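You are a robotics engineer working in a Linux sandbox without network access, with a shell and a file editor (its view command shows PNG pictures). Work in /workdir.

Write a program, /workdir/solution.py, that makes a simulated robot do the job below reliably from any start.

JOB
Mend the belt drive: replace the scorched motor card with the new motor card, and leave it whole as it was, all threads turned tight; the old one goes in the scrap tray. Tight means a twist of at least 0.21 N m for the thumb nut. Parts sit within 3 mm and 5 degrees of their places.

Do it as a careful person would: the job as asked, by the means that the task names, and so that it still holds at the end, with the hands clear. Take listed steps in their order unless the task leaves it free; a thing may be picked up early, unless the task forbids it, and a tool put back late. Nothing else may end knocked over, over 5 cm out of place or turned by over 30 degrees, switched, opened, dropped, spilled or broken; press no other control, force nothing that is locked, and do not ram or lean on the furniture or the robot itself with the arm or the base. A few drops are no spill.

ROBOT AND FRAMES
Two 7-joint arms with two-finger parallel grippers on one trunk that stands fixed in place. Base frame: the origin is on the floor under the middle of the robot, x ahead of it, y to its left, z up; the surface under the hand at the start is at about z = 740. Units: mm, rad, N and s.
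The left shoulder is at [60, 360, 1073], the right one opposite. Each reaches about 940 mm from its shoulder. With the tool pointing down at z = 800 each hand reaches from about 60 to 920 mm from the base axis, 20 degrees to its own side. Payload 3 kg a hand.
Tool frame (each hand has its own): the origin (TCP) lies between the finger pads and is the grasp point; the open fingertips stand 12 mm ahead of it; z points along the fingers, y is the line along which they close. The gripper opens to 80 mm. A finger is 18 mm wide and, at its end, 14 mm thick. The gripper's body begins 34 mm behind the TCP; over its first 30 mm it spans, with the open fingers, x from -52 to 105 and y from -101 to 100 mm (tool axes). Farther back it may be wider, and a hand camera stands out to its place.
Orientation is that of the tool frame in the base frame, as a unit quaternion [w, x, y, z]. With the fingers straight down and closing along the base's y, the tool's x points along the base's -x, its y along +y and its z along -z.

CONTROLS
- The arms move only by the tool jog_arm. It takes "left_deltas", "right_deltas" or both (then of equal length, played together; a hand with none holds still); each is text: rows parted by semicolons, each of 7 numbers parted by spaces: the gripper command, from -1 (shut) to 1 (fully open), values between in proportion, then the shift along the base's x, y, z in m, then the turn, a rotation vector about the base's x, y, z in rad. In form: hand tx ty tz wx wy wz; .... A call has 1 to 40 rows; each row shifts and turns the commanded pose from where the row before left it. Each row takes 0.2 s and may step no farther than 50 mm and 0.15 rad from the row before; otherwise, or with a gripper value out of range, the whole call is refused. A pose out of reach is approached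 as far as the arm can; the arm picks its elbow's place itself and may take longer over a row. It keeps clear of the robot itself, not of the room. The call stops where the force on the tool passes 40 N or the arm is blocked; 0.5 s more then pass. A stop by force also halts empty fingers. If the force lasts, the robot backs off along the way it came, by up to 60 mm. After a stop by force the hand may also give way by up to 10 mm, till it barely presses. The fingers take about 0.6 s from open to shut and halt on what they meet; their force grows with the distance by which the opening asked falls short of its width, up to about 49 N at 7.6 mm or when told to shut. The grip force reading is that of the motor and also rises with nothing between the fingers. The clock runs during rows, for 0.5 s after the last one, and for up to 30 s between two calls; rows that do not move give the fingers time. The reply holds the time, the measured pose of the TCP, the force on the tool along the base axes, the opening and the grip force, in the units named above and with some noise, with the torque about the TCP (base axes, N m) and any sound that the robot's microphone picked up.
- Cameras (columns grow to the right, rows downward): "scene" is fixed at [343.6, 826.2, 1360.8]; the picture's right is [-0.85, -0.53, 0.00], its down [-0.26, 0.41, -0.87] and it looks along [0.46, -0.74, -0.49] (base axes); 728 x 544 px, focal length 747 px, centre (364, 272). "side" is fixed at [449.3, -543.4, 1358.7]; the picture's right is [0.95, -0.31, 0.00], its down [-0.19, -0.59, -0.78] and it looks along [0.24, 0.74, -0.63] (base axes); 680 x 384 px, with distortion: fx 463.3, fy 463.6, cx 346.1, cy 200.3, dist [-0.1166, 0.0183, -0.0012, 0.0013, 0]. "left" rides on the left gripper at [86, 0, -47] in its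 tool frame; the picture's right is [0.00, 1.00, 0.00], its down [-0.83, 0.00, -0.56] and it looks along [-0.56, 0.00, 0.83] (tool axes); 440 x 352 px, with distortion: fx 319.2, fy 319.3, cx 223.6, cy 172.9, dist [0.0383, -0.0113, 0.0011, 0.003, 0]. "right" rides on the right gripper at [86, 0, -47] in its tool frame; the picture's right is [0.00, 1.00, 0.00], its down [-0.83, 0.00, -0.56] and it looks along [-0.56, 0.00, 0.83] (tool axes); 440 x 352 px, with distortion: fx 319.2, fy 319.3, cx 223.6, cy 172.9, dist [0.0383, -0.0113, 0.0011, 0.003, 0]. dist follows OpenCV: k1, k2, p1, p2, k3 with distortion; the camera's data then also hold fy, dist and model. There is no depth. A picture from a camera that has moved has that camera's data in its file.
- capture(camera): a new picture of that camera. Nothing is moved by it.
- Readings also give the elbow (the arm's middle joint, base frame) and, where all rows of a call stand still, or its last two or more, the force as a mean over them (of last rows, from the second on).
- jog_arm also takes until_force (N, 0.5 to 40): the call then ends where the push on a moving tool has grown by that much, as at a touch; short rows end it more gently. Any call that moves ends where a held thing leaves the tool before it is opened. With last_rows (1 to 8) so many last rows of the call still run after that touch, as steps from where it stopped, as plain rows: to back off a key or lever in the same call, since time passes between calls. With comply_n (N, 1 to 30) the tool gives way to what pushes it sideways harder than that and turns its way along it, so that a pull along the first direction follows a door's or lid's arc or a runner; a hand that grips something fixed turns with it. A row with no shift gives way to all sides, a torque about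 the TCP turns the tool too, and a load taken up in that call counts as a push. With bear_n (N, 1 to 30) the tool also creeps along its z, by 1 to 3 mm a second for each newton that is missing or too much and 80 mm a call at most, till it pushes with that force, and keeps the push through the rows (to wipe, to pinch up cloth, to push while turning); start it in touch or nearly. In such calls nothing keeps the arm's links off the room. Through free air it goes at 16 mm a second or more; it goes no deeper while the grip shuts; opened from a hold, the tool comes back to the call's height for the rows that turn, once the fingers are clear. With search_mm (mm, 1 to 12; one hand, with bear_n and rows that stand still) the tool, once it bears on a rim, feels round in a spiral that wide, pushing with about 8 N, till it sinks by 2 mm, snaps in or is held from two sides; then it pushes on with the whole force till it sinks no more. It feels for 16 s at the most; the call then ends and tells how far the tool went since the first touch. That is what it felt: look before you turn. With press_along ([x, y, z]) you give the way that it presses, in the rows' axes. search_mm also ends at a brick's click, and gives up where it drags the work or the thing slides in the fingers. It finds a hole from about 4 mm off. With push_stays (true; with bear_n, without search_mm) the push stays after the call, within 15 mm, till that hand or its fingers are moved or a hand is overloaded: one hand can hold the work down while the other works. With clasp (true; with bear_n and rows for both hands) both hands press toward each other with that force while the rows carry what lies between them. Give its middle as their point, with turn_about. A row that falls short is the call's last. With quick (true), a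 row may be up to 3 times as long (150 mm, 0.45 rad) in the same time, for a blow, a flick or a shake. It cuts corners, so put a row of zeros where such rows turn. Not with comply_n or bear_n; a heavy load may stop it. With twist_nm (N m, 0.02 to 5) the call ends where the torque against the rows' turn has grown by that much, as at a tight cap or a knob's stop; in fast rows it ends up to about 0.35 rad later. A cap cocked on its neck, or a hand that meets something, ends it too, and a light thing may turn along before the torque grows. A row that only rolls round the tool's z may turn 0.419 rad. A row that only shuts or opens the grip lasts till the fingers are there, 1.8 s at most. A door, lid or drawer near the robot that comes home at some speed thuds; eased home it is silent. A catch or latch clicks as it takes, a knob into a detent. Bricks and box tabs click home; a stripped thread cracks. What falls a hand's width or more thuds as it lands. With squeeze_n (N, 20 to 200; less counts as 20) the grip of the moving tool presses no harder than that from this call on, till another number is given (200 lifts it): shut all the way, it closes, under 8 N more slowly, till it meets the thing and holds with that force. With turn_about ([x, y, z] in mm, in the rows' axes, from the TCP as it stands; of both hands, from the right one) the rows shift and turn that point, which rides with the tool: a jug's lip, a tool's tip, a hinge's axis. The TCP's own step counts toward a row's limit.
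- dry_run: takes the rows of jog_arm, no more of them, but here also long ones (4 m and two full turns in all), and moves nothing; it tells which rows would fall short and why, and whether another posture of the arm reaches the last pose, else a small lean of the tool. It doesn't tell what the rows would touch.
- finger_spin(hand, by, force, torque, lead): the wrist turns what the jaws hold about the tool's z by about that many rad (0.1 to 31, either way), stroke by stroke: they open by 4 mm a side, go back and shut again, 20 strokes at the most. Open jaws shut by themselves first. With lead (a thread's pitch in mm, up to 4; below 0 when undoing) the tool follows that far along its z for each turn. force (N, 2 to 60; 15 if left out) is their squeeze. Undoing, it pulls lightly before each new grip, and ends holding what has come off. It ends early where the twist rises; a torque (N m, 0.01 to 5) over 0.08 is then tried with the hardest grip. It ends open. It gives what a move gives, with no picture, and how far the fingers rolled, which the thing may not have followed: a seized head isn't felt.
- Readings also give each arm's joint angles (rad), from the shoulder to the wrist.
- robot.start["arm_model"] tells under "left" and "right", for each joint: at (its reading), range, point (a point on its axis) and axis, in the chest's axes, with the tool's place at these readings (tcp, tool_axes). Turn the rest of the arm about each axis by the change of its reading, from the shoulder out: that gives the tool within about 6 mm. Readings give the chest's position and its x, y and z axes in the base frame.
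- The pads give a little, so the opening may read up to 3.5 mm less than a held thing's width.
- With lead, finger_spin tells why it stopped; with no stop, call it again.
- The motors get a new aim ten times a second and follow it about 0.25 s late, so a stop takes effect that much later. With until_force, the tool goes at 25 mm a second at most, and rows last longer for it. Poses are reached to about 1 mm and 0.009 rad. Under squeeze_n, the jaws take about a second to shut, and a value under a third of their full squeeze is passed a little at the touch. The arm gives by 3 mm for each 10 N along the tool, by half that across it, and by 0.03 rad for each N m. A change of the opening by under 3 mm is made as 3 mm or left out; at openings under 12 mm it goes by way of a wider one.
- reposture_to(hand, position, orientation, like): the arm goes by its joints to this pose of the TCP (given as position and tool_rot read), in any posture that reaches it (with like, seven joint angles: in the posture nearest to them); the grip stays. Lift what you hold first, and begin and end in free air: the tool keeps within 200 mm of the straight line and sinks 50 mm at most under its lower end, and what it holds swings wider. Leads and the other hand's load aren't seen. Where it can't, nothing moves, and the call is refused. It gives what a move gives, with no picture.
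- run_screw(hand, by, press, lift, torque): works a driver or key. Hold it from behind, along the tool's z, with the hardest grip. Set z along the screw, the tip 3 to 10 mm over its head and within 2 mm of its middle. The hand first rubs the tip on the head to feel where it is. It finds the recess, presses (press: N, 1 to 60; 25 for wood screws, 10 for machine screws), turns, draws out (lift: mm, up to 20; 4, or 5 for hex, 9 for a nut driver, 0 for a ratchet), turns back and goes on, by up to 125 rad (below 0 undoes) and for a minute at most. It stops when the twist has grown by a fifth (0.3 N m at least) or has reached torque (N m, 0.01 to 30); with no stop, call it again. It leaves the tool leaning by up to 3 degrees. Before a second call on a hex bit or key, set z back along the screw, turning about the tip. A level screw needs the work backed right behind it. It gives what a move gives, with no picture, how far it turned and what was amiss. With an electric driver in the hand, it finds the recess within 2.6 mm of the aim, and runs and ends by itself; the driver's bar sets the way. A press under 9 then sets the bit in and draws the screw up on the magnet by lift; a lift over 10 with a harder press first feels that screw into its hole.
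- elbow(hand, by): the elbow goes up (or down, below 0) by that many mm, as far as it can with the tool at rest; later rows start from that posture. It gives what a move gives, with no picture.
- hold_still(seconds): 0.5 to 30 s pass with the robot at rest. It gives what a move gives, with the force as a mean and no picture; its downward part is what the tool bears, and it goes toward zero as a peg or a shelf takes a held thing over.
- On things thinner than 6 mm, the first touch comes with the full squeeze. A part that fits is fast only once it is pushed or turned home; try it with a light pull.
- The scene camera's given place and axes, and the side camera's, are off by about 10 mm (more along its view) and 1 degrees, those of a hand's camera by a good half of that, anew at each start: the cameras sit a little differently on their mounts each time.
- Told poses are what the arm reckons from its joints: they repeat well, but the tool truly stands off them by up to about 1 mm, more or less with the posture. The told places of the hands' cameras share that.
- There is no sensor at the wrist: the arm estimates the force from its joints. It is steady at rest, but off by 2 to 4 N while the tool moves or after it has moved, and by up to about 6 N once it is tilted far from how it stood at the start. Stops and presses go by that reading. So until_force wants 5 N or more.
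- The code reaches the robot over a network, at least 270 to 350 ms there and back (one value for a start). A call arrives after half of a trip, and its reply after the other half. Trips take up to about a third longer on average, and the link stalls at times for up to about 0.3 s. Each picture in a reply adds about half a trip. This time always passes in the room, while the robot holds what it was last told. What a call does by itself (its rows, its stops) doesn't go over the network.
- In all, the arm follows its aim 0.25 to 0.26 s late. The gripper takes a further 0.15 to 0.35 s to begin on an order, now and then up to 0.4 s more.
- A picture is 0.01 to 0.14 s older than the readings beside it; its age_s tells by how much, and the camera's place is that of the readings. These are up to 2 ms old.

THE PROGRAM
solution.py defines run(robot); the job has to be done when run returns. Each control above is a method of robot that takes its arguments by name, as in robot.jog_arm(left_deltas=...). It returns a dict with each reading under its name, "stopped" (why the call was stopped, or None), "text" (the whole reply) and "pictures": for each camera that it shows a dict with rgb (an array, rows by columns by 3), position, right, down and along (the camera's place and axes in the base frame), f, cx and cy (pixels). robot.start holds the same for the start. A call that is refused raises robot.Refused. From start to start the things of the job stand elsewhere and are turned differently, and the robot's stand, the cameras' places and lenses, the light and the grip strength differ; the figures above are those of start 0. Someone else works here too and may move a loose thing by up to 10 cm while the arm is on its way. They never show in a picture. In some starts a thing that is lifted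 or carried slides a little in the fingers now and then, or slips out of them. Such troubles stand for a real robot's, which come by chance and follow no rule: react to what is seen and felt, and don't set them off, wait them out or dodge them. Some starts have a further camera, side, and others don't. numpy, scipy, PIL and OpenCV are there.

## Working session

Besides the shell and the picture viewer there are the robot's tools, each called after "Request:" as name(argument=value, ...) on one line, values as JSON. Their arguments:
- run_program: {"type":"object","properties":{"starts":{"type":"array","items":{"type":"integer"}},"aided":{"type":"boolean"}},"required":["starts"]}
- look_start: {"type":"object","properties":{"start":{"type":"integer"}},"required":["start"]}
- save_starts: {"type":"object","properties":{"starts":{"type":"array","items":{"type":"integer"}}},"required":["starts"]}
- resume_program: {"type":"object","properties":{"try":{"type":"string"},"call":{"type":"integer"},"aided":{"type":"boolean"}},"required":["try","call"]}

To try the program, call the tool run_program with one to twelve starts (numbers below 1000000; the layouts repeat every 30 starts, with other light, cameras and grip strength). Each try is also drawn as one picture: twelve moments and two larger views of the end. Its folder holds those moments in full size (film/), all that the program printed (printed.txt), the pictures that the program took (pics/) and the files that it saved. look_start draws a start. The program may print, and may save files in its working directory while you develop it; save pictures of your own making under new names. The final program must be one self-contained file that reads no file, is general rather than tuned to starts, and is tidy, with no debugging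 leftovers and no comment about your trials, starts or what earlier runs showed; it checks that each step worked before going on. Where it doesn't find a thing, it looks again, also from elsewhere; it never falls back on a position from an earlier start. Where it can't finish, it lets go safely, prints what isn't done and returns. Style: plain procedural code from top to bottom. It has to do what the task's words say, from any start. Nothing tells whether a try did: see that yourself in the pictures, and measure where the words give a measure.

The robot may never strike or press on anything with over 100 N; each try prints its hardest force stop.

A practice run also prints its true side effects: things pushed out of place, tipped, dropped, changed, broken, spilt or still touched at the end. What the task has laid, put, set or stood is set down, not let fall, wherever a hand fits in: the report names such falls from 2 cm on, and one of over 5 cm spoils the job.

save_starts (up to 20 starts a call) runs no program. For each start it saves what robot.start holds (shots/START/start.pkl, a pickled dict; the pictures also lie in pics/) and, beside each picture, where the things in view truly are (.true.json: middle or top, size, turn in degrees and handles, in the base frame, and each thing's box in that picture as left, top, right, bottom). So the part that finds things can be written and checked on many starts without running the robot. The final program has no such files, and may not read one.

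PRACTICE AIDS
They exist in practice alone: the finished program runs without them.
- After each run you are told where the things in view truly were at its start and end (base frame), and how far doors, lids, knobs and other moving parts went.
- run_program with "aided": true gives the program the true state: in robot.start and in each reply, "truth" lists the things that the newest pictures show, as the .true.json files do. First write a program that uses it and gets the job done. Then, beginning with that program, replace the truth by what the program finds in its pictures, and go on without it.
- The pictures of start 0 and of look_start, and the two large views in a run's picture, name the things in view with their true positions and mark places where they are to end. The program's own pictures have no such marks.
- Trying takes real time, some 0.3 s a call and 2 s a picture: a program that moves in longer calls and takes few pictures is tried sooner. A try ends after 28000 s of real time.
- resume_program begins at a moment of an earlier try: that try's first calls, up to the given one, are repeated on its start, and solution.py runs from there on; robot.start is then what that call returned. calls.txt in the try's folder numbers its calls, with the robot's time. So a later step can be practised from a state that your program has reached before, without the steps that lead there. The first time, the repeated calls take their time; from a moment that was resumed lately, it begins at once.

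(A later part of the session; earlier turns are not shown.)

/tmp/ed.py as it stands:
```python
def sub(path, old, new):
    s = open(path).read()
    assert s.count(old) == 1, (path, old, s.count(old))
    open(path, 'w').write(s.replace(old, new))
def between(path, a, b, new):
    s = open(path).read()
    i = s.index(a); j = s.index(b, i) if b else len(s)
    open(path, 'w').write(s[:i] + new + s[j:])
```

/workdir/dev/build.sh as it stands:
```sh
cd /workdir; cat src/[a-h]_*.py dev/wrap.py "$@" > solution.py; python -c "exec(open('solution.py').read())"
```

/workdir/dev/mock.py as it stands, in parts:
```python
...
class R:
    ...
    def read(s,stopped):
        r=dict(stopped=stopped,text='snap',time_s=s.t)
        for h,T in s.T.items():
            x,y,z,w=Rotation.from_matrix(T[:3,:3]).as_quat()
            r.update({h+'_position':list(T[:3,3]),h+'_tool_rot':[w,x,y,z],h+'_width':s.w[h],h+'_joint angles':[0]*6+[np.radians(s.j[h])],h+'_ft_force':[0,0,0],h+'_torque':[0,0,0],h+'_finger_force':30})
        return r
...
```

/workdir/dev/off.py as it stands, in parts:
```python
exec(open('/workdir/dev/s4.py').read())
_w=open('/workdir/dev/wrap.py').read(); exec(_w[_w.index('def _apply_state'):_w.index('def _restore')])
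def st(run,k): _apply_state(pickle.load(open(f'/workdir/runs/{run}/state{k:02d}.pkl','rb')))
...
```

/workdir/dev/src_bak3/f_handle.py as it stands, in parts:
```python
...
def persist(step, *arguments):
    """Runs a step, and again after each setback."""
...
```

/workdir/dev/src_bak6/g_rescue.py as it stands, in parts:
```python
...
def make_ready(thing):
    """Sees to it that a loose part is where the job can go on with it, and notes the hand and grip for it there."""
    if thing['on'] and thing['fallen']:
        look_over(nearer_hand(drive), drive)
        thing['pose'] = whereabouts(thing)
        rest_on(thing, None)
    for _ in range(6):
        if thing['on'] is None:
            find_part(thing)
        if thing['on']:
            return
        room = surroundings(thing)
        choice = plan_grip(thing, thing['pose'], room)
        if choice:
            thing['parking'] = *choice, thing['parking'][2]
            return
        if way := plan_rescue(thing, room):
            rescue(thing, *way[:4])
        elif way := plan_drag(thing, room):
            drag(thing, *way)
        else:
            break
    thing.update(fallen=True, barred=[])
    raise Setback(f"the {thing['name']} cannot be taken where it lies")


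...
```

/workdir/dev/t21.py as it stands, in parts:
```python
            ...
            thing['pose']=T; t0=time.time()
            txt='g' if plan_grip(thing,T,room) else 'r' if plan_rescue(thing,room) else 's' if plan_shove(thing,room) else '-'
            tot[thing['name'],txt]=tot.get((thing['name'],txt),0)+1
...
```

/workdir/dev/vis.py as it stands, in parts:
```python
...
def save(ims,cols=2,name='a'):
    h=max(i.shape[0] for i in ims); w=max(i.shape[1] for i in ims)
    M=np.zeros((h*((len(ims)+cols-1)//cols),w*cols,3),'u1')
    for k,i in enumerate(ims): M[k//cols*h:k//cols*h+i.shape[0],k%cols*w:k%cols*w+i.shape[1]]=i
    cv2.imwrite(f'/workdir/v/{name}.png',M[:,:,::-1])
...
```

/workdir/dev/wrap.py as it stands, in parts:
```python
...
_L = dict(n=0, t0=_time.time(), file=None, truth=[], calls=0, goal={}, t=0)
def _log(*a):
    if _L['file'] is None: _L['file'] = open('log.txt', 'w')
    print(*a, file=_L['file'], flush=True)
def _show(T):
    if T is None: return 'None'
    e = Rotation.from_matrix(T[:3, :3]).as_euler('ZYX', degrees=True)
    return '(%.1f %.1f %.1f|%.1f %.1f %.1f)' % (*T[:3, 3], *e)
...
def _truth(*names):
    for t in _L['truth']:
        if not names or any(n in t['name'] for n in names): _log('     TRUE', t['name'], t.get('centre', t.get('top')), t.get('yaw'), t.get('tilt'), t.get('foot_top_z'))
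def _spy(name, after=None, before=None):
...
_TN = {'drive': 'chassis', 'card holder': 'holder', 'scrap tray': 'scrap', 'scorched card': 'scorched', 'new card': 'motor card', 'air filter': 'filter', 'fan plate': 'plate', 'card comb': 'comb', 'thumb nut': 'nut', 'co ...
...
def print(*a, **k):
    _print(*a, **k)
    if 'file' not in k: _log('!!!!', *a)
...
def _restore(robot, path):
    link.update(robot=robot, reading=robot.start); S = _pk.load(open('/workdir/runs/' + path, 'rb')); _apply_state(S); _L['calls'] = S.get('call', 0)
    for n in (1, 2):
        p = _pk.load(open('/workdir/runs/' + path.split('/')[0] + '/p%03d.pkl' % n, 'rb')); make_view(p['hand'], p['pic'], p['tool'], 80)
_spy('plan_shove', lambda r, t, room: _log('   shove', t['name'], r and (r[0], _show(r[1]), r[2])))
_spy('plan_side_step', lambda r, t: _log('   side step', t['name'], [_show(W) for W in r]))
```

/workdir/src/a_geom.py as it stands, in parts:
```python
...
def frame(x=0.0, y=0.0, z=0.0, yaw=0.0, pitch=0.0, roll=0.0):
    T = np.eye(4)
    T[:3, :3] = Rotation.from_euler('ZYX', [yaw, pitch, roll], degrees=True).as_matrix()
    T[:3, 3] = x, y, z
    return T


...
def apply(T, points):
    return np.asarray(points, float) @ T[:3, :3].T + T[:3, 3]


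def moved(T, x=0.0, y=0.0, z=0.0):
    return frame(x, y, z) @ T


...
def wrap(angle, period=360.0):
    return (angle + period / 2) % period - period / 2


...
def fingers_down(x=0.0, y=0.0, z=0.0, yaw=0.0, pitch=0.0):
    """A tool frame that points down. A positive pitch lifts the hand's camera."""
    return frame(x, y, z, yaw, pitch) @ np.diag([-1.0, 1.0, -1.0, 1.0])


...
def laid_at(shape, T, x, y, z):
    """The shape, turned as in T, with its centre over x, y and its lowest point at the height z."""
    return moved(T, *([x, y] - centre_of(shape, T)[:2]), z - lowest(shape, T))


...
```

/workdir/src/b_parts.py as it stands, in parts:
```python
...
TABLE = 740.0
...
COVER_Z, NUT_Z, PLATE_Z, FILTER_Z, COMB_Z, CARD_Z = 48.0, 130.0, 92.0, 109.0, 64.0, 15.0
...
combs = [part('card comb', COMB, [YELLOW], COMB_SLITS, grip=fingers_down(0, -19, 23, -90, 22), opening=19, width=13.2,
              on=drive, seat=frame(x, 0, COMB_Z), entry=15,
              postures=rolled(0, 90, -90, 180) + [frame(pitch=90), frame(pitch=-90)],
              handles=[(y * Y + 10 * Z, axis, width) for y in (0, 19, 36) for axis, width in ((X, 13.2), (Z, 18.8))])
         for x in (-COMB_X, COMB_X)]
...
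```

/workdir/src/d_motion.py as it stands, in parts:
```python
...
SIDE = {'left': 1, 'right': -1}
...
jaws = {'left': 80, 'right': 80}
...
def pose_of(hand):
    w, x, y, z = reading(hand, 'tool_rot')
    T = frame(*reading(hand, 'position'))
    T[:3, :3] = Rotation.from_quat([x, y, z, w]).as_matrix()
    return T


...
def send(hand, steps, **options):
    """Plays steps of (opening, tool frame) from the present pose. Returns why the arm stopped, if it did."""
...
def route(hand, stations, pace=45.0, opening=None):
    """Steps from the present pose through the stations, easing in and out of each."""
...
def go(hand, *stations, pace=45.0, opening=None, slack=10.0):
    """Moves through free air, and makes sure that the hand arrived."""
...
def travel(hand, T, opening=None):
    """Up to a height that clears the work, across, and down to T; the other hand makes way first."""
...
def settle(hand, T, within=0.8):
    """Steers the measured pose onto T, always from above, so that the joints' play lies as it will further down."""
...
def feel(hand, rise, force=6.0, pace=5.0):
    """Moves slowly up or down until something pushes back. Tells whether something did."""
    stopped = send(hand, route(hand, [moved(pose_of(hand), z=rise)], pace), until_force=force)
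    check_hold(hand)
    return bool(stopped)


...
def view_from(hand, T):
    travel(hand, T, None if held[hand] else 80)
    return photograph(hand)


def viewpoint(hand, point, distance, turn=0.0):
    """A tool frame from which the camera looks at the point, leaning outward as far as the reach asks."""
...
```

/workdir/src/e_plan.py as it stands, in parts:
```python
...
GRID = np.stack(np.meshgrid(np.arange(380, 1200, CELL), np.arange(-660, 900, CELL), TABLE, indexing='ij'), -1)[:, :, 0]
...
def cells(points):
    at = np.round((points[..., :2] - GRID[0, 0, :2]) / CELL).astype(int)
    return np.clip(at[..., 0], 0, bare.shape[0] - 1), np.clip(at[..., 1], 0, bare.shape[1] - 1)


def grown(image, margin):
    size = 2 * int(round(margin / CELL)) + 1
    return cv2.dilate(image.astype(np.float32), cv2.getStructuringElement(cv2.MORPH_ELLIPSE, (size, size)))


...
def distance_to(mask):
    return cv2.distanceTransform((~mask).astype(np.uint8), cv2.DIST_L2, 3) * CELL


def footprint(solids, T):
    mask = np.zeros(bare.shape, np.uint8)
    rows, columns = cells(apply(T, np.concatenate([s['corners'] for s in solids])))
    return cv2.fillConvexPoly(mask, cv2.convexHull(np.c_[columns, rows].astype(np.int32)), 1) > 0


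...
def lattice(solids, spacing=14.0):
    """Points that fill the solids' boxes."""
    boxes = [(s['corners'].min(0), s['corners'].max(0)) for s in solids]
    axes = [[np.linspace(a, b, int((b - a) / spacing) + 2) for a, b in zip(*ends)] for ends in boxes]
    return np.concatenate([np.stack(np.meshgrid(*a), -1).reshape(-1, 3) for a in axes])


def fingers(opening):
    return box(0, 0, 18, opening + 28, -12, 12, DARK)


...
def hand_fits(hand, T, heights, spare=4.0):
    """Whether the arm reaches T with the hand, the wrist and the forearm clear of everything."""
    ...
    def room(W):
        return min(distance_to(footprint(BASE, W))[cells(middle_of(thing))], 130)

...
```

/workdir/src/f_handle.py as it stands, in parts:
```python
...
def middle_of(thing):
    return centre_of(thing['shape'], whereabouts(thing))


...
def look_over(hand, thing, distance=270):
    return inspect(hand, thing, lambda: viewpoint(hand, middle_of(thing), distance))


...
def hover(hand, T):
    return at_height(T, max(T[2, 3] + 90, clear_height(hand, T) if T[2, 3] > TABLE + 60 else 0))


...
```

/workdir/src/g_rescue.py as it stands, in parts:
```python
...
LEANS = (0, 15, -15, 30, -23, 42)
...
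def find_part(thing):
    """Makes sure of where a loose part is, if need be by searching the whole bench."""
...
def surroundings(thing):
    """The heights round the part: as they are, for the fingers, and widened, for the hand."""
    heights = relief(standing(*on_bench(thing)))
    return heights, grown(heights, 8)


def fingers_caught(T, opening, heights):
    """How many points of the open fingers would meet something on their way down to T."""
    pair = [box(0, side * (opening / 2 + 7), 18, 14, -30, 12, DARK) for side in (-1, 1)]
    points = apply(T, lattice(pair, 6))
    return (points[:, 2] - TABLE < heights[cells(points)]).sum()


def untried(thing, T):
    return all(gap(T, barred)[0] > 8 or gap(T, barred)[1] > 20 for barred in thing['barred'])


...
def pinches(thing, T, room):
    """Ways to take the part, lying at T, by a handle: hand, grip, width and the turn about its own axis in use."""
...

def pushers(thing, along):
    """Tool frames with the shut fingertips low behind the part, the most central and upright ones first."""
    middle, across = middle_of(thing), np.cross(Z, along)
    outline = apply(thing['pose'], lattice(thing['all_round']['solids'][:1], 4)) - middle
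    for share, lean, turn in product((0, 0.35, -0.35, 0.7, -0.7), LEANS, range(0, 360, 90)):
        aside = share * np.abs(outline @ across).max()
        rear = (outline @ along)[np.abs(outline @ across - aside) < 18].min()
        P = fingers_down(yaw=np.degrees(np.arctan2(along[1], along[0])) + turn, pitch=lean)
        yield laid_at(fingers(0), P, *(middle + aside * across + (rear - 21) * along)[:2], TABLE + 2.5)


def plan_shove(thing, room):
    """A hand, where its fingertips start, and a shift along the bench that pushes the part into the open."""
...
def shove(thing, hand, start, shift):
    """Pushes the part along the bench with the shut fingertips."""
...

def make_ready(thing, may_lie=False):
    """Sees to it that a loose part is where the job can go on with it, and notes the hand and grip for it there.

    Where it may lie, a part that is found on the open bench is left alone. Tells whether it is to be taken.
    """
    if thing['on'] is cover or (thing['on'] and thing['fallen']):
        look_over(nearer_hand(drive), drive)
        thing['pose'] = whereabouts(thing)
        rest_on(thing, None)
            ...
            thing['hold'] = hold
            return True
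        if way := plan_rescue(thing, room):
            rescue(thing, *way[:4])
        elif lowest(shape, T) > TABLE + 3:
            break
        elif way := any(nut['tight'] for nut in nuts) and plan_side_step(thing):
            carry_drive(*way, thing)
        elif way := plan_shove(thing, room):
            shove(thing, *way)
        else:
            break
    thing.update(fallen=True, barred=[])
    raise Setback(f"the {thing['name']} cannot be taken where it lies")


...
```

```bash
cd /workdir && cat > /tmp/e1.py <<'EOF'
exec(open('/tmp/ed.py').read())
p='/workdir/src/g_rescue.py'
s=open(p).read()
a=s.index('def pushers(thing'); b=s.index('def make_ready(')
new='''def pressers(thing, heights):
    """Hands and tool frames with the shut fingertips on top of the part, the most central and upright ones first."""
    body = thing['all_round']['solids'][0]
    corners = apply(thing['pose'], body['corners'])
    points = GRID[grown(~footprint([body], thing['pose']), 4) == 0]
    points = points[::max(len(points) // 20, 1)]
    found = []
    for point, lean, yaw in product(points, LEANS, range(0, 360, 30)):
        P = laid_at(fingers(0), fingers_down(yaw=yaw, pitch=lean), *point[:2], corners[:, 2].max())
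        if untried(thing, P) and not fingers_caught(P, 0, heights):
            cost = np.linalg.norm(point - corners.mean(0)) + abs(lean)
            found += [(cost, hand, P) for hand in SIDE if hand_fits(hand, P, heights)]
    return [presser[1:] for presser in sorted(found, key=lambda presser: presser[0])]


def plan_drag(thing, room):
    """A hand, where its fingertips press on the part, and a shift along the bench that brings it into the open."""
    T, solids = thing['pose'], thing['all_round']['solids']
    outline, own = apply(T, lattice(solids[:1], 6)), footprint(solids, T)
    free = own | ((room[0] == 0) & ((grown(~bare, 8) == 0) | (grown(own, 12) > 0)))
    space, heights = distance_to(room[0] > 45), grown(room[0], 4)
    starts = pressers(thing, heights)
    shifts = [apply(frame(yaw=a), length * X) for length in (30, 60, 90, 130, 180) for a in range(0, 360, 10)]
    shifts.sort(key=lambda s: 0.2 * np.linalg.norm(s) + 0.3 * s[0] - min(space[cells(middle_of(thing) + s)], 130))
    for shift in shifts:
        way = np.linspace(1, 0, 12)[:, None] * shift
        if starts and free[cells(outline + way[:, None])].all() and pinches(thing, moved(T, *shift), room):
            for hand, P in starts:
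                if all(hand_fits(hand, moved(P, *step), heights) for step in way[::2]):
                    return hand, P, shift
    return None


def drag(thing, hand, start, shift):
    """Presses the shut fingertips on the part and draws it along the bench."""
    travel(hand, hover(hand, start), 0)
    settle(hand, moved(start, z=25))
    thing['fallen'] = True
    thing['barred'].append(start)
    if feel(hand, start[2, 3] - 12 - pose_of(hand)[2, 3], pace=1.6) and pose_of(hand)[2, 3] < start[2, 3] + 6:
        send(hand, route(hand, [moved(pose_of(hand), *shift)], 6), bear_n=10, press_along=[0, 0, -1])
        thing['pose'] = moved(thing['pose'], *(pose_of(hand) - start)[:2, 3])
    go(hand, moved(pose_of(hand), z=40), pace=15)


'''
s=s[:a]+new+s[b:]
s=s.replace('''        elif way := plan_shove(thing, room):
            shove(thing, *way)''','''        elif way := plan_drag(thing, room):
            drag(thing, *way)''')
open(p,'w').write(s)
sub('/workdir/dev/wrap.py',"_spy('plan_shove', lambda r, t, room: _log('   shove'","_spy('plan_drag', lambda r, t, room: _log('   drag'")
EOF
python /tmp/e1.py; sh dev/build.sh; sed -i 's/plan_shove/plan_drag/' dev/t21.py dev/t17.py; grep -n "squeeze" src/*.py | cut -c1-170; head -c 600 dev/s4.py; (timeout 500 python dev/t21.py now 1 > /tmp/a.txt 2>&1 &  timeout 500 python dev/t21.py thin 1 > /tmp/b.txt 2>&1; wait); paste -d'|' <(cut -c1-90 /tmp/a.txt) <(cut -d' ' -f4- /tmp/b.txt | sed -E 's/\([^)]*\)//g'); tail -n1 /tmp/a.txt; tail -n1 /tmp/b.txt
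```

```text
src/b_parts.py:51:    plain = dict(period=180, squeeze=200, hands=('left', 'right'), rests=0.0, glossy=False, postures=[frame()])
src/b_parts.py:72:                  squeeze=25, on=drive, seat=frame(z=FILTER_Z), entry=10,
src/f_handle.py:131:    if abs(set_jaws(hand, 0, squeeze_n=thing['squeeze']) - width) > 3:
src/f_handle.py:219:    set_jaws(hand, max(held[hand]['thing']['opening'], held[hand]['width'] + 5), squeeze_n=200)
src/h_job.py:76:        if 28 < set_jaws('left', 0, squeeze_n=200) < 35:
src/h_job.py:124:def stroke(hand, nut, height, angle, squeeze, **options):
src/h_job.py:132:    stopped = send(hand, steps + [(0, start)] + roll_steps(start, 0, angle), squeeze_n=squeeze, **options)
src/h_job.py:160:    height, squeeze = nut['rests'], 200
src/h_job.py:164:        stopped = stroke(hand, nut, height, -angle, squeeze, twist_nm=0.6)
src/h_job.py:165:        height, squeeze = height - (before - wrist_angle(hand)) * LEAD, 20
src/h_job.py:319:            set_jaws(hand, min(reading(hand, 'width') + 10, 80), squeeze_n=200)
exec(open('/workdir/dev/s3.py').read())
def poly(im,solids,T,col):
    for s in solids:
        p=apply(T,s['corners']); q=(p[:,:2]-GRID[0,0,:2])/CELL*2
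        cv2.polylines(im,[cv2.convexHull(np.round(q[:,::-1]).astype('i4'))],True,col,1)
def plan_all(s):
    t0=time.time()
    try: W=plan_work_spot()
    except Setback as e: print(s,e); W=None
    h=relief(standing(holder,tray)); im=np.stack([h*.9,bare*90+h*0,h*.9],-1).astype('u1'); im=cv2.resize(im,None,fx=2,fy=2,interpolation=cv2.INTER_NEAREST)
    poly(im,BASE,drive['pose'],(100,100,255))
    if W is not None:
        t1=time.time()-t0
 84 card comb s(121,123;30)[3] -(75,114;8)[2] s(142,111;46)[2]|s[3] s[3] s[2]
84 air filter r(111,-114;22)[0] r(-35,-168;42)[0] r(-27,-134;0)[0]|r[0] r[0] r[0]
85 card comb s(125,45;23)[2] s(115,77;19)[2] s(97,-70;15)[4]|r[11] s[2] s[3]
85 air filter s(119,36;23)[3] s(-8,-127;4)[7] r(141,58;42)[0]|s[3] s[15] r[0]
86 card comb -(26,104;0)[2] s(140,5;38)[2] s(157,50;50)[4]|-[2] s[3] s[3]
86 air filter s(133,-27;40)[3] -(98,1;4)[6] s(6,-126;4)[3]|s[3] s[3] s[4]
87 card comb r(121,-23;15)[0] s(88,-116;8)[3] s(119,72;25)[3]|r[0] s[10] s[5]
87 air filter r(109,94;19)[0] s(132,114;36)[3] s(103,-73;11)[3]|r[0] r[0] r[0]
88 card comb r(126,125;46)[37] s(-19,-133;8)[4] s(28,-146;19)[4]|r[39] s[3] r[11]
88 air filter r(102,48;4)[0] r(147,99;44)[0] r(152,59;50)[0]|r[0] r[0] r[0]
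89 card comb r(1,-144;11)[0] r(-5,-152;31)[0] r(67,-126;8)[13]|r[0] r[0] r[28]
89 air filter r(-21,-154;34)[0] s(11,-149;19)[3] -(103,52;4)[3]|r[0] s[3] -[2]
90 card comb r(131,19;27)[11] r(108,-75;4)[16] r(145,105;42)[34]|r[13] r[36] r[34]
90 air filter s(112,55;11)[3] r(128,135;43)[0] r(120,37;27)[0]|s[3] r[0] r[0]
91 card comb r(151,-90;46)[0] s(116,23;23)[3] s(139,119;39)[50]|r[0] s[3] r[43]
91 air filter s(146,95;42)[3] s(111,27;8)[2] r(154,33;50)[0]|r[0] r[0] r[0]
92 card comb s(96,-110;31)[3] s(105,-104;37)[3] -(92,169;46)[2]|s[4] s[4] -[8]
92 air filter r(-14,-128;8)[0] s(117,-55;19)[3] r(29,-154;31)[0]|r[0] s[4] r[0]
93 card comb r(112,79;31)[0] s(-47,-150;15)[4] s(16,-161;27)[3]|r[1] s[16] s[4]
94 card comb r(98,-97;8)[11] r(154,41;46)[0] s(117,152;44)[3]|r[20] r[0] s[2]
94 air filter r(131,-111;32)[0] s(115,68;11)[2] r(7,-147;19)[0]|r[0] s[2] r[0]
95 card comb r(85,150;22)[1] r(139,60;34)[32] s(149,14;42)[63]|r[1] r[33] r[37]
95 air filter r(109,109;11)[0] r(3,163;31)[0] g(-34,-159;34)[0]|r[0] r[0] g[0]
[(('air filter', '-'), 2), (('air filter', 'g'), 1), (('air filter', 'r'), 18), (('air fil|1), , 1), , 22), , 9), , 2), , 18), , 16)]
[(('air filter', '-'), 2), (('air filter', 'g'), 1), (('air filter', 'r'), 18), (('air filter', 's'), 12), (('card comb', '-'), 3), (('card comb', 'r'), 14), (('card comb', 's'), 19)]
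[(('air filter', '-'), 1), (('air filter', 'g'), 1), (('air filter', 'r'), 22), (('air filter', 's'), 9), (('card comb', '-'), 2), (('card comb', 'r'), 18), (('card comb', 's'), 16)]
```

```bash
cd /workdir && cat > /tmp/e2.py <<'EOF'
exec(open('/tmp/ed.py').read())
sub('/workdir/src/b_parts.py',"period=180, squeeze=200, hands","period=180, hands")
sub('/workdir/src/b_parts.py',"                  squeeze=25, on=drive, seat=frame(z=FILTER_Z), entry=10,","                  on=drive, seat=frame(z=FILTER_Z), entry=10,")
sub('/workdir/src/f_handle.py',"squeeze_n=thing['squeeze']","squeeze_n=200")
EOF
python /tmp/e2.py; cat dev/e15.py; cat > dev/e16.py <<'EOF'
def _run(robot):
    _restore(robot, '032_start93/state14.pkl'); _L['calls'] = 280
    c = combs[0]
    c.update(fallen=True, pose=frame(661, 82, 740, -90)); jaws['left'] = 10
    ok = persist(refit, c)
    _log('comb done', ok)
    # drag tests on the filter and the plate
    for thing, shift in ((air_filter, np.array([70., 0, 0])), (air_filter, np.array([0., 60, 0])), (plate, np.array([0., -20, 0]))):
        thing['barred'] = []
        find_part(thing); _truth(_TN[thing['name']])
        room = surroundings(thing)
        st = [s for s in pressers(thing, grown(room[0], 4)) if hand_fits(s[0], moved(s[1], *shift), room[1])]
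        hand, P = st[len(st) // 2]
        _log('TEST drag', thing['name'], _show(P), shift)
        drag(thing, hand, P, shift)
        find_part(thing); _truth(_TN[thing['name']])
    persist(refit, plate); persist(refit, air_filter)
EOF
sh dev/build.sh dev/e16.py
```

```text
def _run(robot):
    _restore(robot,'030_start75/state12.pkl')
    bare[grown(grown(bare, 24) == 0, 24) == 0] = True
    rest_on(new_card, None); new_card.update(pose=frame(835,354,TABLE,-87), fallen=True); jaws['left']=0
    recover()
    persist(fit_new_card)
    look_over('left', drive); _truth()
```

Request:
resume_program(try="032_start93", call=280, aided=true)

```text
start 93: the program ran to its end; ended at 1186 s after 149 calls; force stops 2, the hardest at 40 N; side effects: none; picture: runs/033_start93/film.png
truly, at the start (base frame, mm): drive chassis middle [739.0, 97.0, 810.0], turned -131.0 degrees; drive cover middle [739.0, 97.0, 842.0], turned -131.0 degrees; motor card middle [816.0, 361.0, 781.0], turned -78.0 degrees; thumb nut middle [790.0, 155.0, 878.0], turned -131.0 degrees; thumb nut middle [689.0, 39.0, 878.0], turned -131.0 degrees; scrap top [903.0, -200.0, 744.0], turned -118.0 degrees; card holder middle [816.0, 361.0, 752.0], turned -78.0 degrees; scrap tray middle [903.0, -200.0, 752.0], turned -118.0 degrees
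truly, at the end (base frame, mm): drive chassis middle [679.0, 39.0, 810.0], turned -90.0 degrees; card comb middle [733.0, 153.0, 747.0], turned -95.0 degrees; fan plate middle [679.0, 40.0, 842.0], turned -91.0 degrees; air filter middle [679.0, 40.0, 856.0], turned -91.0 degrees; drive cover middle [681.0, -325.0, 794.0], turned -90.0 degrees; speed card middle [709.0, 39.0, 791.0], turned -90.0 degrees; motor card middle [679.0, 39.0, 791.0], turned -90.0 degrees; thumb nut middle [681.0, -279.0, 830.0], turned -45.0 degrees; thumb nut middle [681.0, -371.0, 830.0], turned -33.0 degrees; scorched motor card middle [920.0, -212.0, 747.0], turned -118.0 degrees; scrap top [903.0, -200.0, 744.0], turned -118.0 degrees; scrap tray middle [903.0, -200.0, 752.0], turned -118.0 degrees; card holder middle [816.0, 361.0, 752.0], turned -78.0 degrees
Setback: the card comb cannot be taken where it lies.
solution.py:2072: UserWarning: Gimbal lock detected. Setting third angle to zero since it is not possible to uniquely determine all angles.
  if after: after(r, *a, **k)
Setback: the card comb cannot be taken where it lies.
Setback: the card comb cannot be taken where it lies.
Setback: the card comb cannot be taken where it lies.
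Setback: the card comb cannot be taken where it lies.
Setback: the card comb cannot be taken where it lies.
Setback: the card comb cannot be taken where it lies.
Setback: the card comb cannot be taken where it lies.
sim 1186 real 1927 calls 429 pics 51
```

```bash
cd /workdir; head -14 runs/033_start93/log.txt | cut -c1-200; grep -A400 'comb done' runs/033_start93/log.txt | grep -v 'PIC\|look_round' | cut -c1-230 | head -70
```

```text
==== STEP 0 refit card comb t=0 call=280
#281 713/1145 l go<travel<look_round [611.7, 104.8, 980.0] y-25 l10 e 0.7 -0.3 -0.2|-0.2 -0.2 0.1 F 2 -0 -0 Tz -0.06 w 80.2 0.1 j14 21 12 3 
#282 PIC 1 left look_round<find_part<make_ready
#283 716/1152 l go<travel<look_round [621.7, 42.3, 979.6] y45 l10 e -0.5 -0.6 -0.6|0.0 0.3 0.0 F 3 1 -0 Tz 0.0 w 80.2 0.1 j22 24 6 68 
#284 PIC 2 left look_round<find_part<make_ready
#285 722/1159 l go<travel<look_round [665.9, 138.1, 980.5] y-95 l10 e 0.3 1.2 0.3|0.2 0.3 -0.1 F 2 -0 2 Tz -0.03 w 80.2 0.1 j7 25 18 -62 
#286 PIC 3 left look_round<find_part<make_ready
   locate card comb 3 6 0.97 (733.0 145.3 746.5|90.8 83.5 8.6)
     TRUE card comb [734.0, 154.0, 749.0] 90.0 84 [740.0, 757.0]
     TRUE card comb [679.0, -3.0, 814.0] -90.0 0 [804.0, 823.0]
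   rescue card comb None
   drag card comb None
!!!! Setback: the card comb cannot be taken where it lies.
#287 731/1176 l go<travel<look_round [681.5, 170.6, 978.1] y-17 l10 e -0.1 -0.3 0.0|-0.0 -0.3 -0.0 F 1 -0 0 Tz 0.02 w 80.2 0.0 j10 29 8 2 
comb done False
#329 947/1572 l go<travel<find_part [646.9, 405.3, 930.7] y5 l10 e 0.2 0.3 -1.2|0.1 0.2 0.3 F 2 -0 -0 Tz 0.02 w 80.2 0.1 j-4 22 -1 0 
   recognise air filter True (680.1 408.2 740.0|-90.1 0.0 0.0) edge 1.00 like 0.89 share 1.00
     TRUE air filter [680.0, 408.0, 747.0] -90.0 0 [740.0, 754.0]
     TRUE air filter [680.0, 408.0, 747.0] -90.0 0 [740.0, 754.0]
TEST drag air filter (680.0 424.0 768.6|90.0 23.0 180.0) [70.  0.  0.]
#331 951/1578 l go<travel<drag [647.2, 404.7, 934.9] y5 l10 e 0.3 -0.6 0.3|0.1 0.0 -0.1 F 2 0 -2 Tz 0.03 w 80.2 0.0 j-4 21 -1 0 
#332 957/1583 l go<travel<drag [679.9, 424.8, 859.2] y-90 l23 e -0.1 0.8 0.6|-0.0 0.3 -0.1 F 3 -0 -0 Tz -0.02 w 0.0 35.5 j-29 34 20 -113 
#333 958/1585 l go<settle<drag [679.8, 423.2, 792.5] y-90 l23 e -0.2 -0.8 -1.1|-0.2 -0.2 -0.0 F 2 -0 -0 Tz 0.09 w 0.0 34.8 j-28 41 20 -115 
#334 960/1586 l go<settle<drag [680.3, 424.4, 794.4] y-90 l23 e 0.3 0.4 0.8|-0.2 -0.2 -0.0 F 2 -0 0 Tz 0.03 w 0.0 34.7 j-28 41 20 -115 
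#335 965/1590 l feel<drag [680.2, 424.8, 768.9] y-90 l23 e -0.1 0.4 12.3|-0.0 0.0 0.0 F 3 0 -1 Tz 0.07 w 0.0 34.4 j-28 44 19 -116 ['stopped in row 20 (left hand): FORCE, as far along as t']
#336 966/1593 l drag [687.7, 426.2, 768.9] y-90 l23 e -62.5 1.4 0.0|0.2 0.2 0.2 F 1 -0 2 Tz -0.02 w 0.0 35.1 j-28 45 19 -115 ['stopped in row 4 (left hand): the force on the tool passed its limit at 40 N (the readings are from aft
#337 968/1594 l go<drag [688.0, 425.7, 808.3] y-90 l23 e 0.3 -0.5 -0.6|0.0 -0.2 0.0 F 3 -1 -3 Tz -0.37 w 0.0 0.1 j-28 40 20 -114 
   locate air filter 3 3 0.99 (683.3 409.0 740.0|-0.1 0.0 0.0)
     TRUE air filter [683.0, 408.0, 747.0] -90.0 0 [740.0, 754.0]
     TRUE air filter [683.0, 408.0, 747.0] -90.0 0 [740.0, 754.0]
#345 988/1615 l go<travel<find_part [648.1, 405.6, 931.0] y5 l10 e -0.8 -0.7 -0.9|-0.1 0.3 0.2 F 3 2 -0 Tz 0.12 w 80.2 0.1 j-7 22 3 1 
   recognise air filter True (683.3 408.8 740.0|-90.1 0.0 0.0) edge 1.00 like 0.87 share 1.00
     TRUE air filter [683.0, 408.0, 747.0] -90.0 0 [740.0, 754.0]
     TRUE air filter [683.0, 408.0, 747.0] -90.0 0 [740.0, 754.0]
TEST drag air filter (660.0 416.0 767.9|30.0 15.0 180.0) [ 0. 60.  0.]
#347 994/1624 l go<travel<drag [648.6, 405.6, 935.0] y4 l10 e 0.5 0.0 0.4|0.1 0.0 -0.2 F 2 -0 -2 Tz -0.04 w 80.2 0.1 j-7 22 3 1 
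#348 1001/1630 l go<travel<drag [659.9, 416.5, 858.3] y-150 l15 e -0.1 0.5 0.4|-0.2 0.2 0.1 F 2 2 -1 Tz 0.07 w 0.0 35.8 j-30 35 25 -151 
#349 1003/1631 l go<settle<drag [659.8, 415.8, 792.3] y-150 l15 e -0.2 -0.2 -0.6|0.3 0.3 0.0 F 3 0 -3 Tz 0.27 w 0.0 36.0 j-28 42 23 -149 
#350 1007/1636 l feel<drag [660.1, 415.7, 768.3] y-150 l15 e 0.3 -0.1 12.4|0.0 0.0 0.0 F 2 1 0 Tz 0.26 w 0.0 35.9 j-27 45 22 -149 ['stopped in row 18 (left hand): FORCE, as far along as t']
#351 1010/1641 l drag [662.0, 475.6, 768.1] y-150 l15 e 1.9 -0.1 -0.2|0.0 -0.6 -0.1 F 3 -1 10 Tz 0.04 w 0.0 36.3 j-31 46 21 -154 
#352 1012/1643 l go<drag [660.0, 475.8, 802.1] y-150 l15 e -2.0 0.2 -6.0|-0.1 0.3 -0.0 F 2 0 -0 Tz -0.04 w 0.0 35.5 j-32 42 22 -155 
   locate air filter 3 3 0.90 (685.2 459.4 740.0|1.5 0.0 0.0)
     TRUE air filter [685.0, 459.0, 747.0] -88.0 0 [740.0, 754.0]
     TRUE air filter [685.0, 459.0, 747.0] -88.0 0 [740.0, 754.0]
#360 1034/1666 l go<travel<find_part [633.8, 257.5, 935.7] y-10 l10 e -0.3 -0.3 0.5|0.3 -0.2 0.4 F 3 1 -0 Tz 0.16 w 79.8 0.0 j-3 21 14 4 
   recognise fan plate True (668.0 252.7 740.0|-89.8 0.0 0.0) edge 0.99 like 0.98 share 1.00
     TRUE fan plate [668.0, 252.0, 750.0] -90.0 0 [740.0, 761.0]
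     TRUE fan plate [668.0, 252.0, 750.0] -90.0 0 [740.0, 761.0]
TEST drag fan plate (624.0 288.0 756.2|-0.0 -15.0 180.0) [  0. -20.   0.]
#362 1046/1679 l go<travel<drag [624.3, 288.5, 846.3] y-180 l15 e 0.3 0.5 0.1|0.3 -0.2 0.0 F 2 0 0 Tz 0.0 w 0.0 36.0 j-17 24 21 -143 
#363 1048/1681 l go<settle<drag [624.0, 287.9, 781.1] y-180 l15 e 0.0 -0.1 -0.1|-0.1 -0.1 -0.0 F 2 0 0 Tz 0.01 w 0.0 36.4 j-10 33 11 -135 
#364 1053/1686 l feel<drag [623.9, 287.7, 757.2] y-180 l15 e -0.1 -0.2 13.0|0.0 0.0 -0.0 F 3 -0 0 Tz -0.01 w 0.0 36.2 j-6 36 7 -132 ['stopped in row 20 (left hand): FORCE, as far along as t']
#365 1054/1689 l drag [625.2, 280.0, 757.3] y-180 l15 e 1.3 12.3 0.1|0.2 0.1 0.1 F 2 1 2 Tz -0.1 w 8.7 0.0 j-5 36 7 -131 ['stopped in row 4 (left hand): the force on the tool passed its limit at 40 N (the readings are from after t
#366 1056/1691 l go<drag [625.6, 279.8, 797.4] y-180 l15 e 0.4 -0.2 0.1|0.0 0.0 -0.0 F 2 0 -0 Tz -0.22 w 0.0 0.1 j-11 31 14 -136 
   locate fan plate 3 1 1.02 (668.1 252.0 740.0|90.4 0.0 0.0)
     TRUE fan plate [668.0, 251.0, 750.0] -89.0 0 [740.0, 761.0]
     TRUE fan plate [668.0, 251.0, 750.0] -89.0 0 [740.0, 761.0]
==== STEP 1 refit fan plate t=1074 call=373
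#374 1078/1716 l go<travel<find_part [633.6, 257.6, 935.2] y-10 l10 e -0.5 -0.4 0.0|0.3 0.0 0.0 F 3 0 -0 Tz 0.06 w 80.2 0.1 j-6 21 17 5 
   recognise fan plate True (668.3 251.7 740.0|-89.6 0.0 0.0) edge 0.99 like 0.98 share 1.00
     TRUE fan plate [668.0, 251.0, 750.0] -89.0 0 [740.0, 761.0]
#376 1082/1720 l go<travel<inspect [679.7, 40.1, 938.7] y-91 l0 e 0.3 0.6 -0.3|0.1 0.1 -0.2 F 2 0 -1 Tz -0.1 w 80.2 0.0 j3 38 30 -51 
   recognise drive True (679.1 40.3 740.0|-90.5 0.0 0.0) edge 0.69 like 0.52 share 0.71
     TRUE drive chassis [679.0, 39.0, 810.0] -90.0 0 [740.0, 881.0]
#378 1086/1725 l go<travel<reach_for [668.1, 250.6, 848.0] y-90 l0 e -0.2 -1.1 1.0|0.1 -0.2 -0.0 F 2 -1 -1 Tz -0.01 w 80.2 0.1 j-16 33 27 -65 
   recognise fan plate True (668.2 251.7 740.0|-89.6 0.0 0.0) edge 0.95 like 0.98 share 0.71
     TRUE fan plate [668.0, 251.0, 750.0] -89.0 0 [740.0, 761.0]
#380 1088/1729 l go<descend<reach_for [668.0, 252.3, 815.9] y-90 l0 e -0.2 0.6 -1.1|-0.2 0.3 0.0 F 1 2 -0 Tz 0.02 w 69.9 0.1 j-14 37 25 -64 
#381 1090/1730 l go<settle<descend [669.0, 251.9, 778.7] y-90 l0 e 0.8 0.2 -0.3|0.2 -0.2 -0.0 F 2 1 1 Tz 0.1 w 69.9 0.0 j-12 41 22 -62 
#382 1091/1732 l go<settle<descend [667.3, 251.1, 779.8] y-90 l0 e -0.9 -0.6 0.8|0.2 -0.3 -0.0 F 2 1 -0 Tz 0.05 w 69.9 0.1 j-12 41 22 -62 
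#383 1092/1733 l go<settle<descend [668.4, 252.7, 778.4] y-90 l0 e 0.2 1.0 -0.6|-0.1 0.4 -0.0 F 3 1 -1 Tz 0.23 w 69.9 0.1 j-13 41 23 -63 
#384 1094/1735 l go<settle<descend [668.4, 251.0, 779.3] y-90 l0 e 0.2 -0.7 0.3|-0.3 -0.2 -0.0 F 2 1 -0 Tz 0.09 w 69.9 0.1 j-13 41 23 -63 
#385 1098/1739 l feel<sink<descend [668.5, 250.9, 757.0] y-90 l0 e 0.1 -0.1 0.0|-0.0 -0.0 0.0 F 2 0 0 Tz 0.08 w 69.9 0.1 j-12 44 21 -62 
   close-up fan plate 0.77 0.49
#387 1100/1744 l set_jaws<grasp<pick [668.2, 250.8, 757.0] y-89 l0 e -0.3 -0.1 0.0|0.1 0.1 0.3 F 2 1 -1 Tz -0.06 w 49.8 47.0 j-12 44 21 -62 
   took fan plate (668.2 251.7 740.0|-89.6 0.0 0.0) [ 0.89  0.   -0.    0.    0.24  0.  ]
#388 1102/1748 l feel<lift<pick [668.9, 251.4, 767.6] y-89 l0 e 0.7 0.6 0.6|0.0 0.0 0.0 F 2 0 -1 Tz -0.18 w 49.8 47.0 j-12 43 22 -62 
#389 1105/1754 l go<lift<pick [668.5, 251.1, 934.1] y-89 l0 e -0.4 -0.3 -0.9|-0.1 0.1 -0.0 F 2 1 -2 Tz -0.09 w 49.8 47.1 j-19 24 31 -69 
   grasp fan plate [ 0.2   0.62 -0.53  0.07 -0.26  0.16] ['0.92', '0.92', '0.92', '0.14'] (669.1 251.1 917.6|-89.5 -0.6 -0.1)
     TRUE fan plate [668.0, 251.0, 927.0] -89.0 0 [917.0, 938.0]
#391 1108/1762 l go<travel<lower [678.3, 39.9, 934.6] y-91 l1 e -0.2 -0.2 -0.4|0.5 -0.0 -0.3 F 2 1 -2 Tz 0.18 w 49.8 47.3 j3 38 30 -51 
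   grasp fan plate [ 0.58  0.79 -1.21  0.01 -0.38  0.15] ['0.98', '0.98', '0.98', '0.23'] (679.1 40.6 918.8|-90.8 0.3 0.1)
     TRUE fan plate [678.0, 40.0, 928.0] -90.0 1 [917.0, 940.0]
#393 1110/1768 l go<settle<lower [678.6, 40.3, 903.0] y-90 l0 e 0.3 0.6 1.2|-0.1 -0.1 0.3 F 4 0 -1 Tz -0.04 w 49.8 46.9 j3 41 30 -49 
```

```bash
cd /workdir && cat > dev/e17.py <<'EOF'
def _run(robot):
    _restore(robot, '032_start93/state14.pkl'); _L['calls'] = 280
    jaws['left'] = 10
    h = 'left'
    def shot(thing):
        view_from(h, viewpoint(h, middle_of(thing), 270)); t = [t for t in _L['truth'] if _TN[thing['name']] in t['name']][0]
        thing['pose'] = frame(*t['centre'][:2], TABLE, t['yaw']); _truth(_TN[thing['name']])
    for thing, yaw, lean, depth, shift in ((air_filter, 0, 0, 1.5, (0, 40, 0)), (air_filter, 0, 0, 3, (40, 0, 0)), (air_filter, -90, 23, 2, (-40, 0, 0)),
                                    (air_filter, 180, 42, 2, (40, 0, 0)), (air_filter, 180, 42, 2, (-40, 0, 0)), (air_filter, 0, -23, 2, (0, -40, 0))):
        shot(thing)
        P = laid_at(fingers(0), fingers_down(yaw=yaw, pitch=lean), *thing['pose'][:2, 3], TABLE + 14)
        _log('TEST', yaw, lean, depth, shift)
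        try:
            travel(h, hover(h, P), 0); settle(h, moved(P, z=15), 2)
            feel(h, P[2, 3] - 12 - pose_of(h)[2, 3], pace=1.6)
            A = moved(pose_of(h), z=-depth)
            send(h, [(0, A), (0, A)] + [(0, moved(A, *np.array(shift) * t)) for t in np.linspace(0.1, 1, 10)])
            go(h, moved(pose_of(h), z=40), pace=15)
        except Setback as e: _log('setback', e)
    shot(air_filter)
    h = 'right'
    for dx, z in ((0, 765), (0, 791), (75, 765), (-75, 765)):
        P = fingers_down(679 + dx, -115, z, 90)
        _log('TEST overhang', dx, z)
        try:
            if dx or z == 765: travel(h, hover(h, P), 0)
            go(h, P)
            send(h, route(h, [moved(P, y=50)], 2), until_force=6)
            _log('   overhang', -45.2 - pose_of(h)[1, 3])
            go(h, P)
        except Setback as e: _log('setback', e)
    look_over(h, drive)
EOF
sh dev/build.sh dev/e17.py
```

```text
(no output)
```

Request:
resume_program(try="032_start93", call=280, aided=true)

```text
start 93: the program ran to its end; ended at 893 s after 70 calls; force stops 2, the hardest at 40 N; side effects: none; picture: runs/034_start93/film.png
truly, at the start (base frame, mm): drive chassis middle [739.0, 97.0, 810.0], turned -131.0 degrees; drive cover middle [739.0, 97.0, 842.0], turned -131.0 degrees; motor card middle [816.0, 361.0, 781.0], turned -78.0 degrees; thumb nut middle [790.0, 155.0, 878.0], turned -131.0 degrees; thumb nut middle [689.0, 39.0, 878.0], turned -131.0 degrees; scrap top [903.0, -200.0, 744.0], turned -118.0 degrees; card holder middle [816.0, 361.0, 752.0], turned -78.0 degrees; scrap tray middle [903.0, -200.0, 752.0], turned -118.0 degrees
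truly, at the end (base frame, mm): drive chassis middle [679.0, 39.0, 810.0], turned -90.0 degrees; card comb middle [734.0, 154.0, 749.0], turned 90.0 degrees; card comb middle [679.0, -3.0, 814.0], turned -90.0 degrees; fan plate middle [668.0, 252.0, 750.0], turned -90.0 degrees; air filter middle [670.0, 398.0, 747.0], turned -89.0 degrees; drive cover middle [681.0, -325.0, 794.0], turned -90.0 degrees; speed card middle [709.0, 39.0, 791.0], turned -90.0 degrees; motor card middle [679.0, 39.0, 791.0], turned -90.0 degrees; brake card middle [649.0, 39.0, 791.0], turned -90.0 degrees; thumb nut middle [681.0, -279.0, 830.0], turned -45.0 degrees; thumb nut middle [681.0, -371.0, 830.0], turned -33.0 degrees; scorched motor card middle [920.0, -212.0, 747.0], turned -118.0 degrees; scrap top [903.0, -200.0, 744.0], turned -118.0 degrees; scrap tray middle [903.0, -200.0, 752.0], turned -118.0 degrees
sim 892 real 244 calls 350 pics 8
```

```bash
cd /workdir && grep -v 'PIC\|go<travel\|go<settle' runs/034_start93/log.txt | sed -E 's/e [-0-9. ]+\|[-0-9. ]+F/F/; s/ j[-0-9 ]+/ /' | cut -c1-190 | uniq
```

```text
     TRUE air filter [680.0, 408.0, 747.0] -90.0 0 [740.0, 754.0]
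TEST 0 0 1.5 (0, 40, 0)
#286 724/26 l feel [680.0, 407.9, 766.5] y-0 l0 F 1 -0 -2 Tz -0.07 w 0.0 35.0 ['stopped in row 14 (left hand): FORCE, as far along as t']
#287 727/31 l  [680.7, 442.3, 766.8] y-0 l0 F 2 -1 -2 Tz 0.03 w 6.1 3.9 ['stopped in row 12 (left hand): the force on the tool passed its limit at 40 N (the readings are from after the stop)
#288 728/33 l go [680.6, 442.3, 805.8] y-0 l0 F 2 -0 -1 Tz -0.44 w 0.0 0.0 
     TRUE air filter [682.0, 417.0, 747.0] -90.0 0 [740.0, 754.0]
TEST 0 0 3 (40, 0, 0)
#294 742/49 l feel [682.5, 416.8, 766.5] y-0 l0 F 2 2 0 Tz 0.08 w 0.0 36.3 ['stopped in row 13 (left hand): FORCE, as far along as t']
#295 744/54 l  [696.3, 416.5, 766.7] y0 l0 F 2 0 -2 Tz -0.01 w 0.0 0.2 ['stopped in row 7 (left hand): the force on the tool passed its limit at 40 N (the readings are from after the stop); 
#296 746/57 l go [695.9, 416.8, 806.8] y0 l0 F 2 1 -1 Tz -0.15 w 0.0 0.2 
     TRUE air filter [686.0, 417.0, 747.0] -90.0 0 [740.0, 754.0]
TEST -90 23 2 (-40, 0, 0)
#302 761/76 l feel [686.7, 416.9, 769.2] y-90 l23 F 2 0 0 Tz 0.04 w 0.0 34.6 ['stopped in row 12 (left hand): FORCE, as far along as t']
#303 764/84 l  [647.1, 417.0, 769.0] y-90 l23 F 6 2 4 Tz 0.0 w 0.0 34.9 
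#304 766/87 l go [646.1, 417.7, 806.9] y-90 l23 F 2 0 -0 Tz -0.24 w 0.0 34.4 
     TRUE air filter [670.0, 417.0, 747.0] -91.0 0 [740.0, 754.0]
TEST 180 42 2 (40, 0, 0)
#310 784/111 l feel [670.1, 417.3, 787.1] y-180 l41 F 3 1 -0 Tz -0.3 w 0.0 31.5 ['left hand out of reach, approached as far as the arm can: row 6 (row 6: joint 6 at its end (1 is at the shou
#311 788/115 l  [711.0, 417.6, 784.1] y-180 l41 F 1 1 -0 Tz -0.35 w 0.0 31.6 
#312 789/117 l go [710.4, 417.0, 824.7] y-180 l41 F 1 0 -2 Tz -0.44 w 0.0 32.0 
     TRUE air filter [670.0, 417.0, 747.0] -91.0 0 [740.0, 754.0]
TEST 180 42 2 (-40, 0, 0)
#318 810/142 l feel [670.6, 417.7, 786.8] y-180 l42 F 2 -1 -1 Tz -0.18 w 0.0 36.4 ['left hand out of reach, approached as far as the arm can: row 6 (row 6: joint 6 at its end (1 is at the sh
#319 812/144 l  [664.9, 417.7, 787.3] y-180 l41 F 2 1 -2 Tz -0.23 w 0.0 36.4 ['left hand out of reach, approached as far as the arm can: row 5 (row 5: joint 6 at its end (1 is at the shoulde
#320 814/146 l go [665.0, 417.8, 827.3] y-180 l41 F 3 0 -2 Tz -0.32 w 0.0 36.6 
     TRUE air filter [670.0, 417.0, 747.0] -91.0 0 [740.0, 754.0]
TEST 0 -23 2 (0, -40, 0)
#326 832/166 l feel [670.5, 416.4, 769.2] y-0 l23 F 2 1 -0 Tz -0.04 w 0.0 36.4 ['stopped in row 14 (left hand): FORCE, as far along as t']
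#327 836/171 l  [670.1, 377.3, 769.1] y-0 l23 F -1 5 6 Tz -0.24 w 0.0 36.2 
#328 837/174 l go [670.0, 376.8, 806.7] y-0 l23 F 2 -0 -1 Tz -0.12 w 0.0 36.3 
     TRUE air filter [670.0, 398.0, 747.0] -89.0 0 [740.0, 754.0]
TEST overhang 0 765
#334 852/190 r go [679.0, -115.4, 764.8] y90 l0 F 2 -1 -0 Tz 0.02 w 0.0 36.3 
#335 855/194 r  [679.6, -98.2, 764.6] y90 l0 F -0 -2 -0 Tz 0.0 w 0.0 36.1 ['stopped in row 12 (right hand): FORCE, as far along as ']
   overhang 53.0
#336 856/195 r go [678.2, -115.2, 765.7] y90 l0 F 1 -1 -1 Tz 0.07 w 0.0 36.2 
TEST overhang 0 791
#337 857/197 r go [679.1, -115.5, 789.8] y90 l0 F 1 0 -0 Tz 0.01 w 0.0 36.1 
#338 861/201 r  [679.0, -92.8, 790.6] y90 l0 F 0 -2 -0 Tz -0.01 w 0.0 36.4 ['stopped in row 15 (right hand): FORCE, as far along as ']
   overhang 47.599999999999994
#339 862/203 r go [679.0, -114.8, 791.6] y90 l0 F 0 0 -1 Tz -0.07 w 0.0 36.2 
TEST overhang 75 765
#341 867/210 r go [753.8, -114.9, 765.3] y90 l0 F -0 -1 0 Tz -0.12 w 0.0 36.2 
#342 873/217 r  [754.7, -64.9, 765.0] y90 l0 F 0 -0 -0 Tz -0.04 w 0.0 36.2 
   overhang 19.700000000000003
#343 874/219 r go [753.4, -115.4, 764.7] y90 l0 F 0 -0 0 Tz -0.07 w 0.0 36.0 
TEST overhang -75 765
#345 879/226 r go [604.7, -114.9, 765.3] y90 l0 F -1 -1 1 Tz -0.11 w 0.0 36.3 
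#346 885/234 r  [603.9, -70.5, 764.7] y89 l1 F 0 -2 0 Tz -0.15 w 0.0 36.7 ['stopped in row 26 (right hand): FORCE, as far along as ']
   overhang 25.299999999999997
#347 887/236 r go [604.0, -115.4, 764.8] y90 l1 F 1 -0 -1 Tz -0.14 w 0.0 35.9 
   recognise drive True (678.9 40.0 740.0|-90.6 0.0 0.0) edge 0.75 like 0.57 share 1.00
     TRUE drive chassis [679.0, 39.0, 810.0] -90.0 0 [740.0, 881.0]
```

```bash
cd /workdir && ls runs/034_start93/film | head -20; python -c "
from PIL import Image
import glob
fs=sorted(glob.glob('runs/034_start93/film/*'))
ims=[Image.open(f).convert('RGB') for f in fs]
print([i.size for i in ims][:3])
W=Image.new('RGB',(1400,900))
for k,i in enumerate(ims[-7:-1]):
    W.paste(i.crop((260,0,728,450)).resize((466,450)),((k%3)*466,(k//3)*450))
W.save('v/a.png')"
```

```text
00_705s.png
01_705s.png
02_744s.png
03_744s.png
04_784s.png
05_784s.png
06_827s.png
07_827s.png
08_873s.png
09_873s.png
10_893s.png
11_893s.png
[(640, 400), (640, 400), (640, 400)]
```

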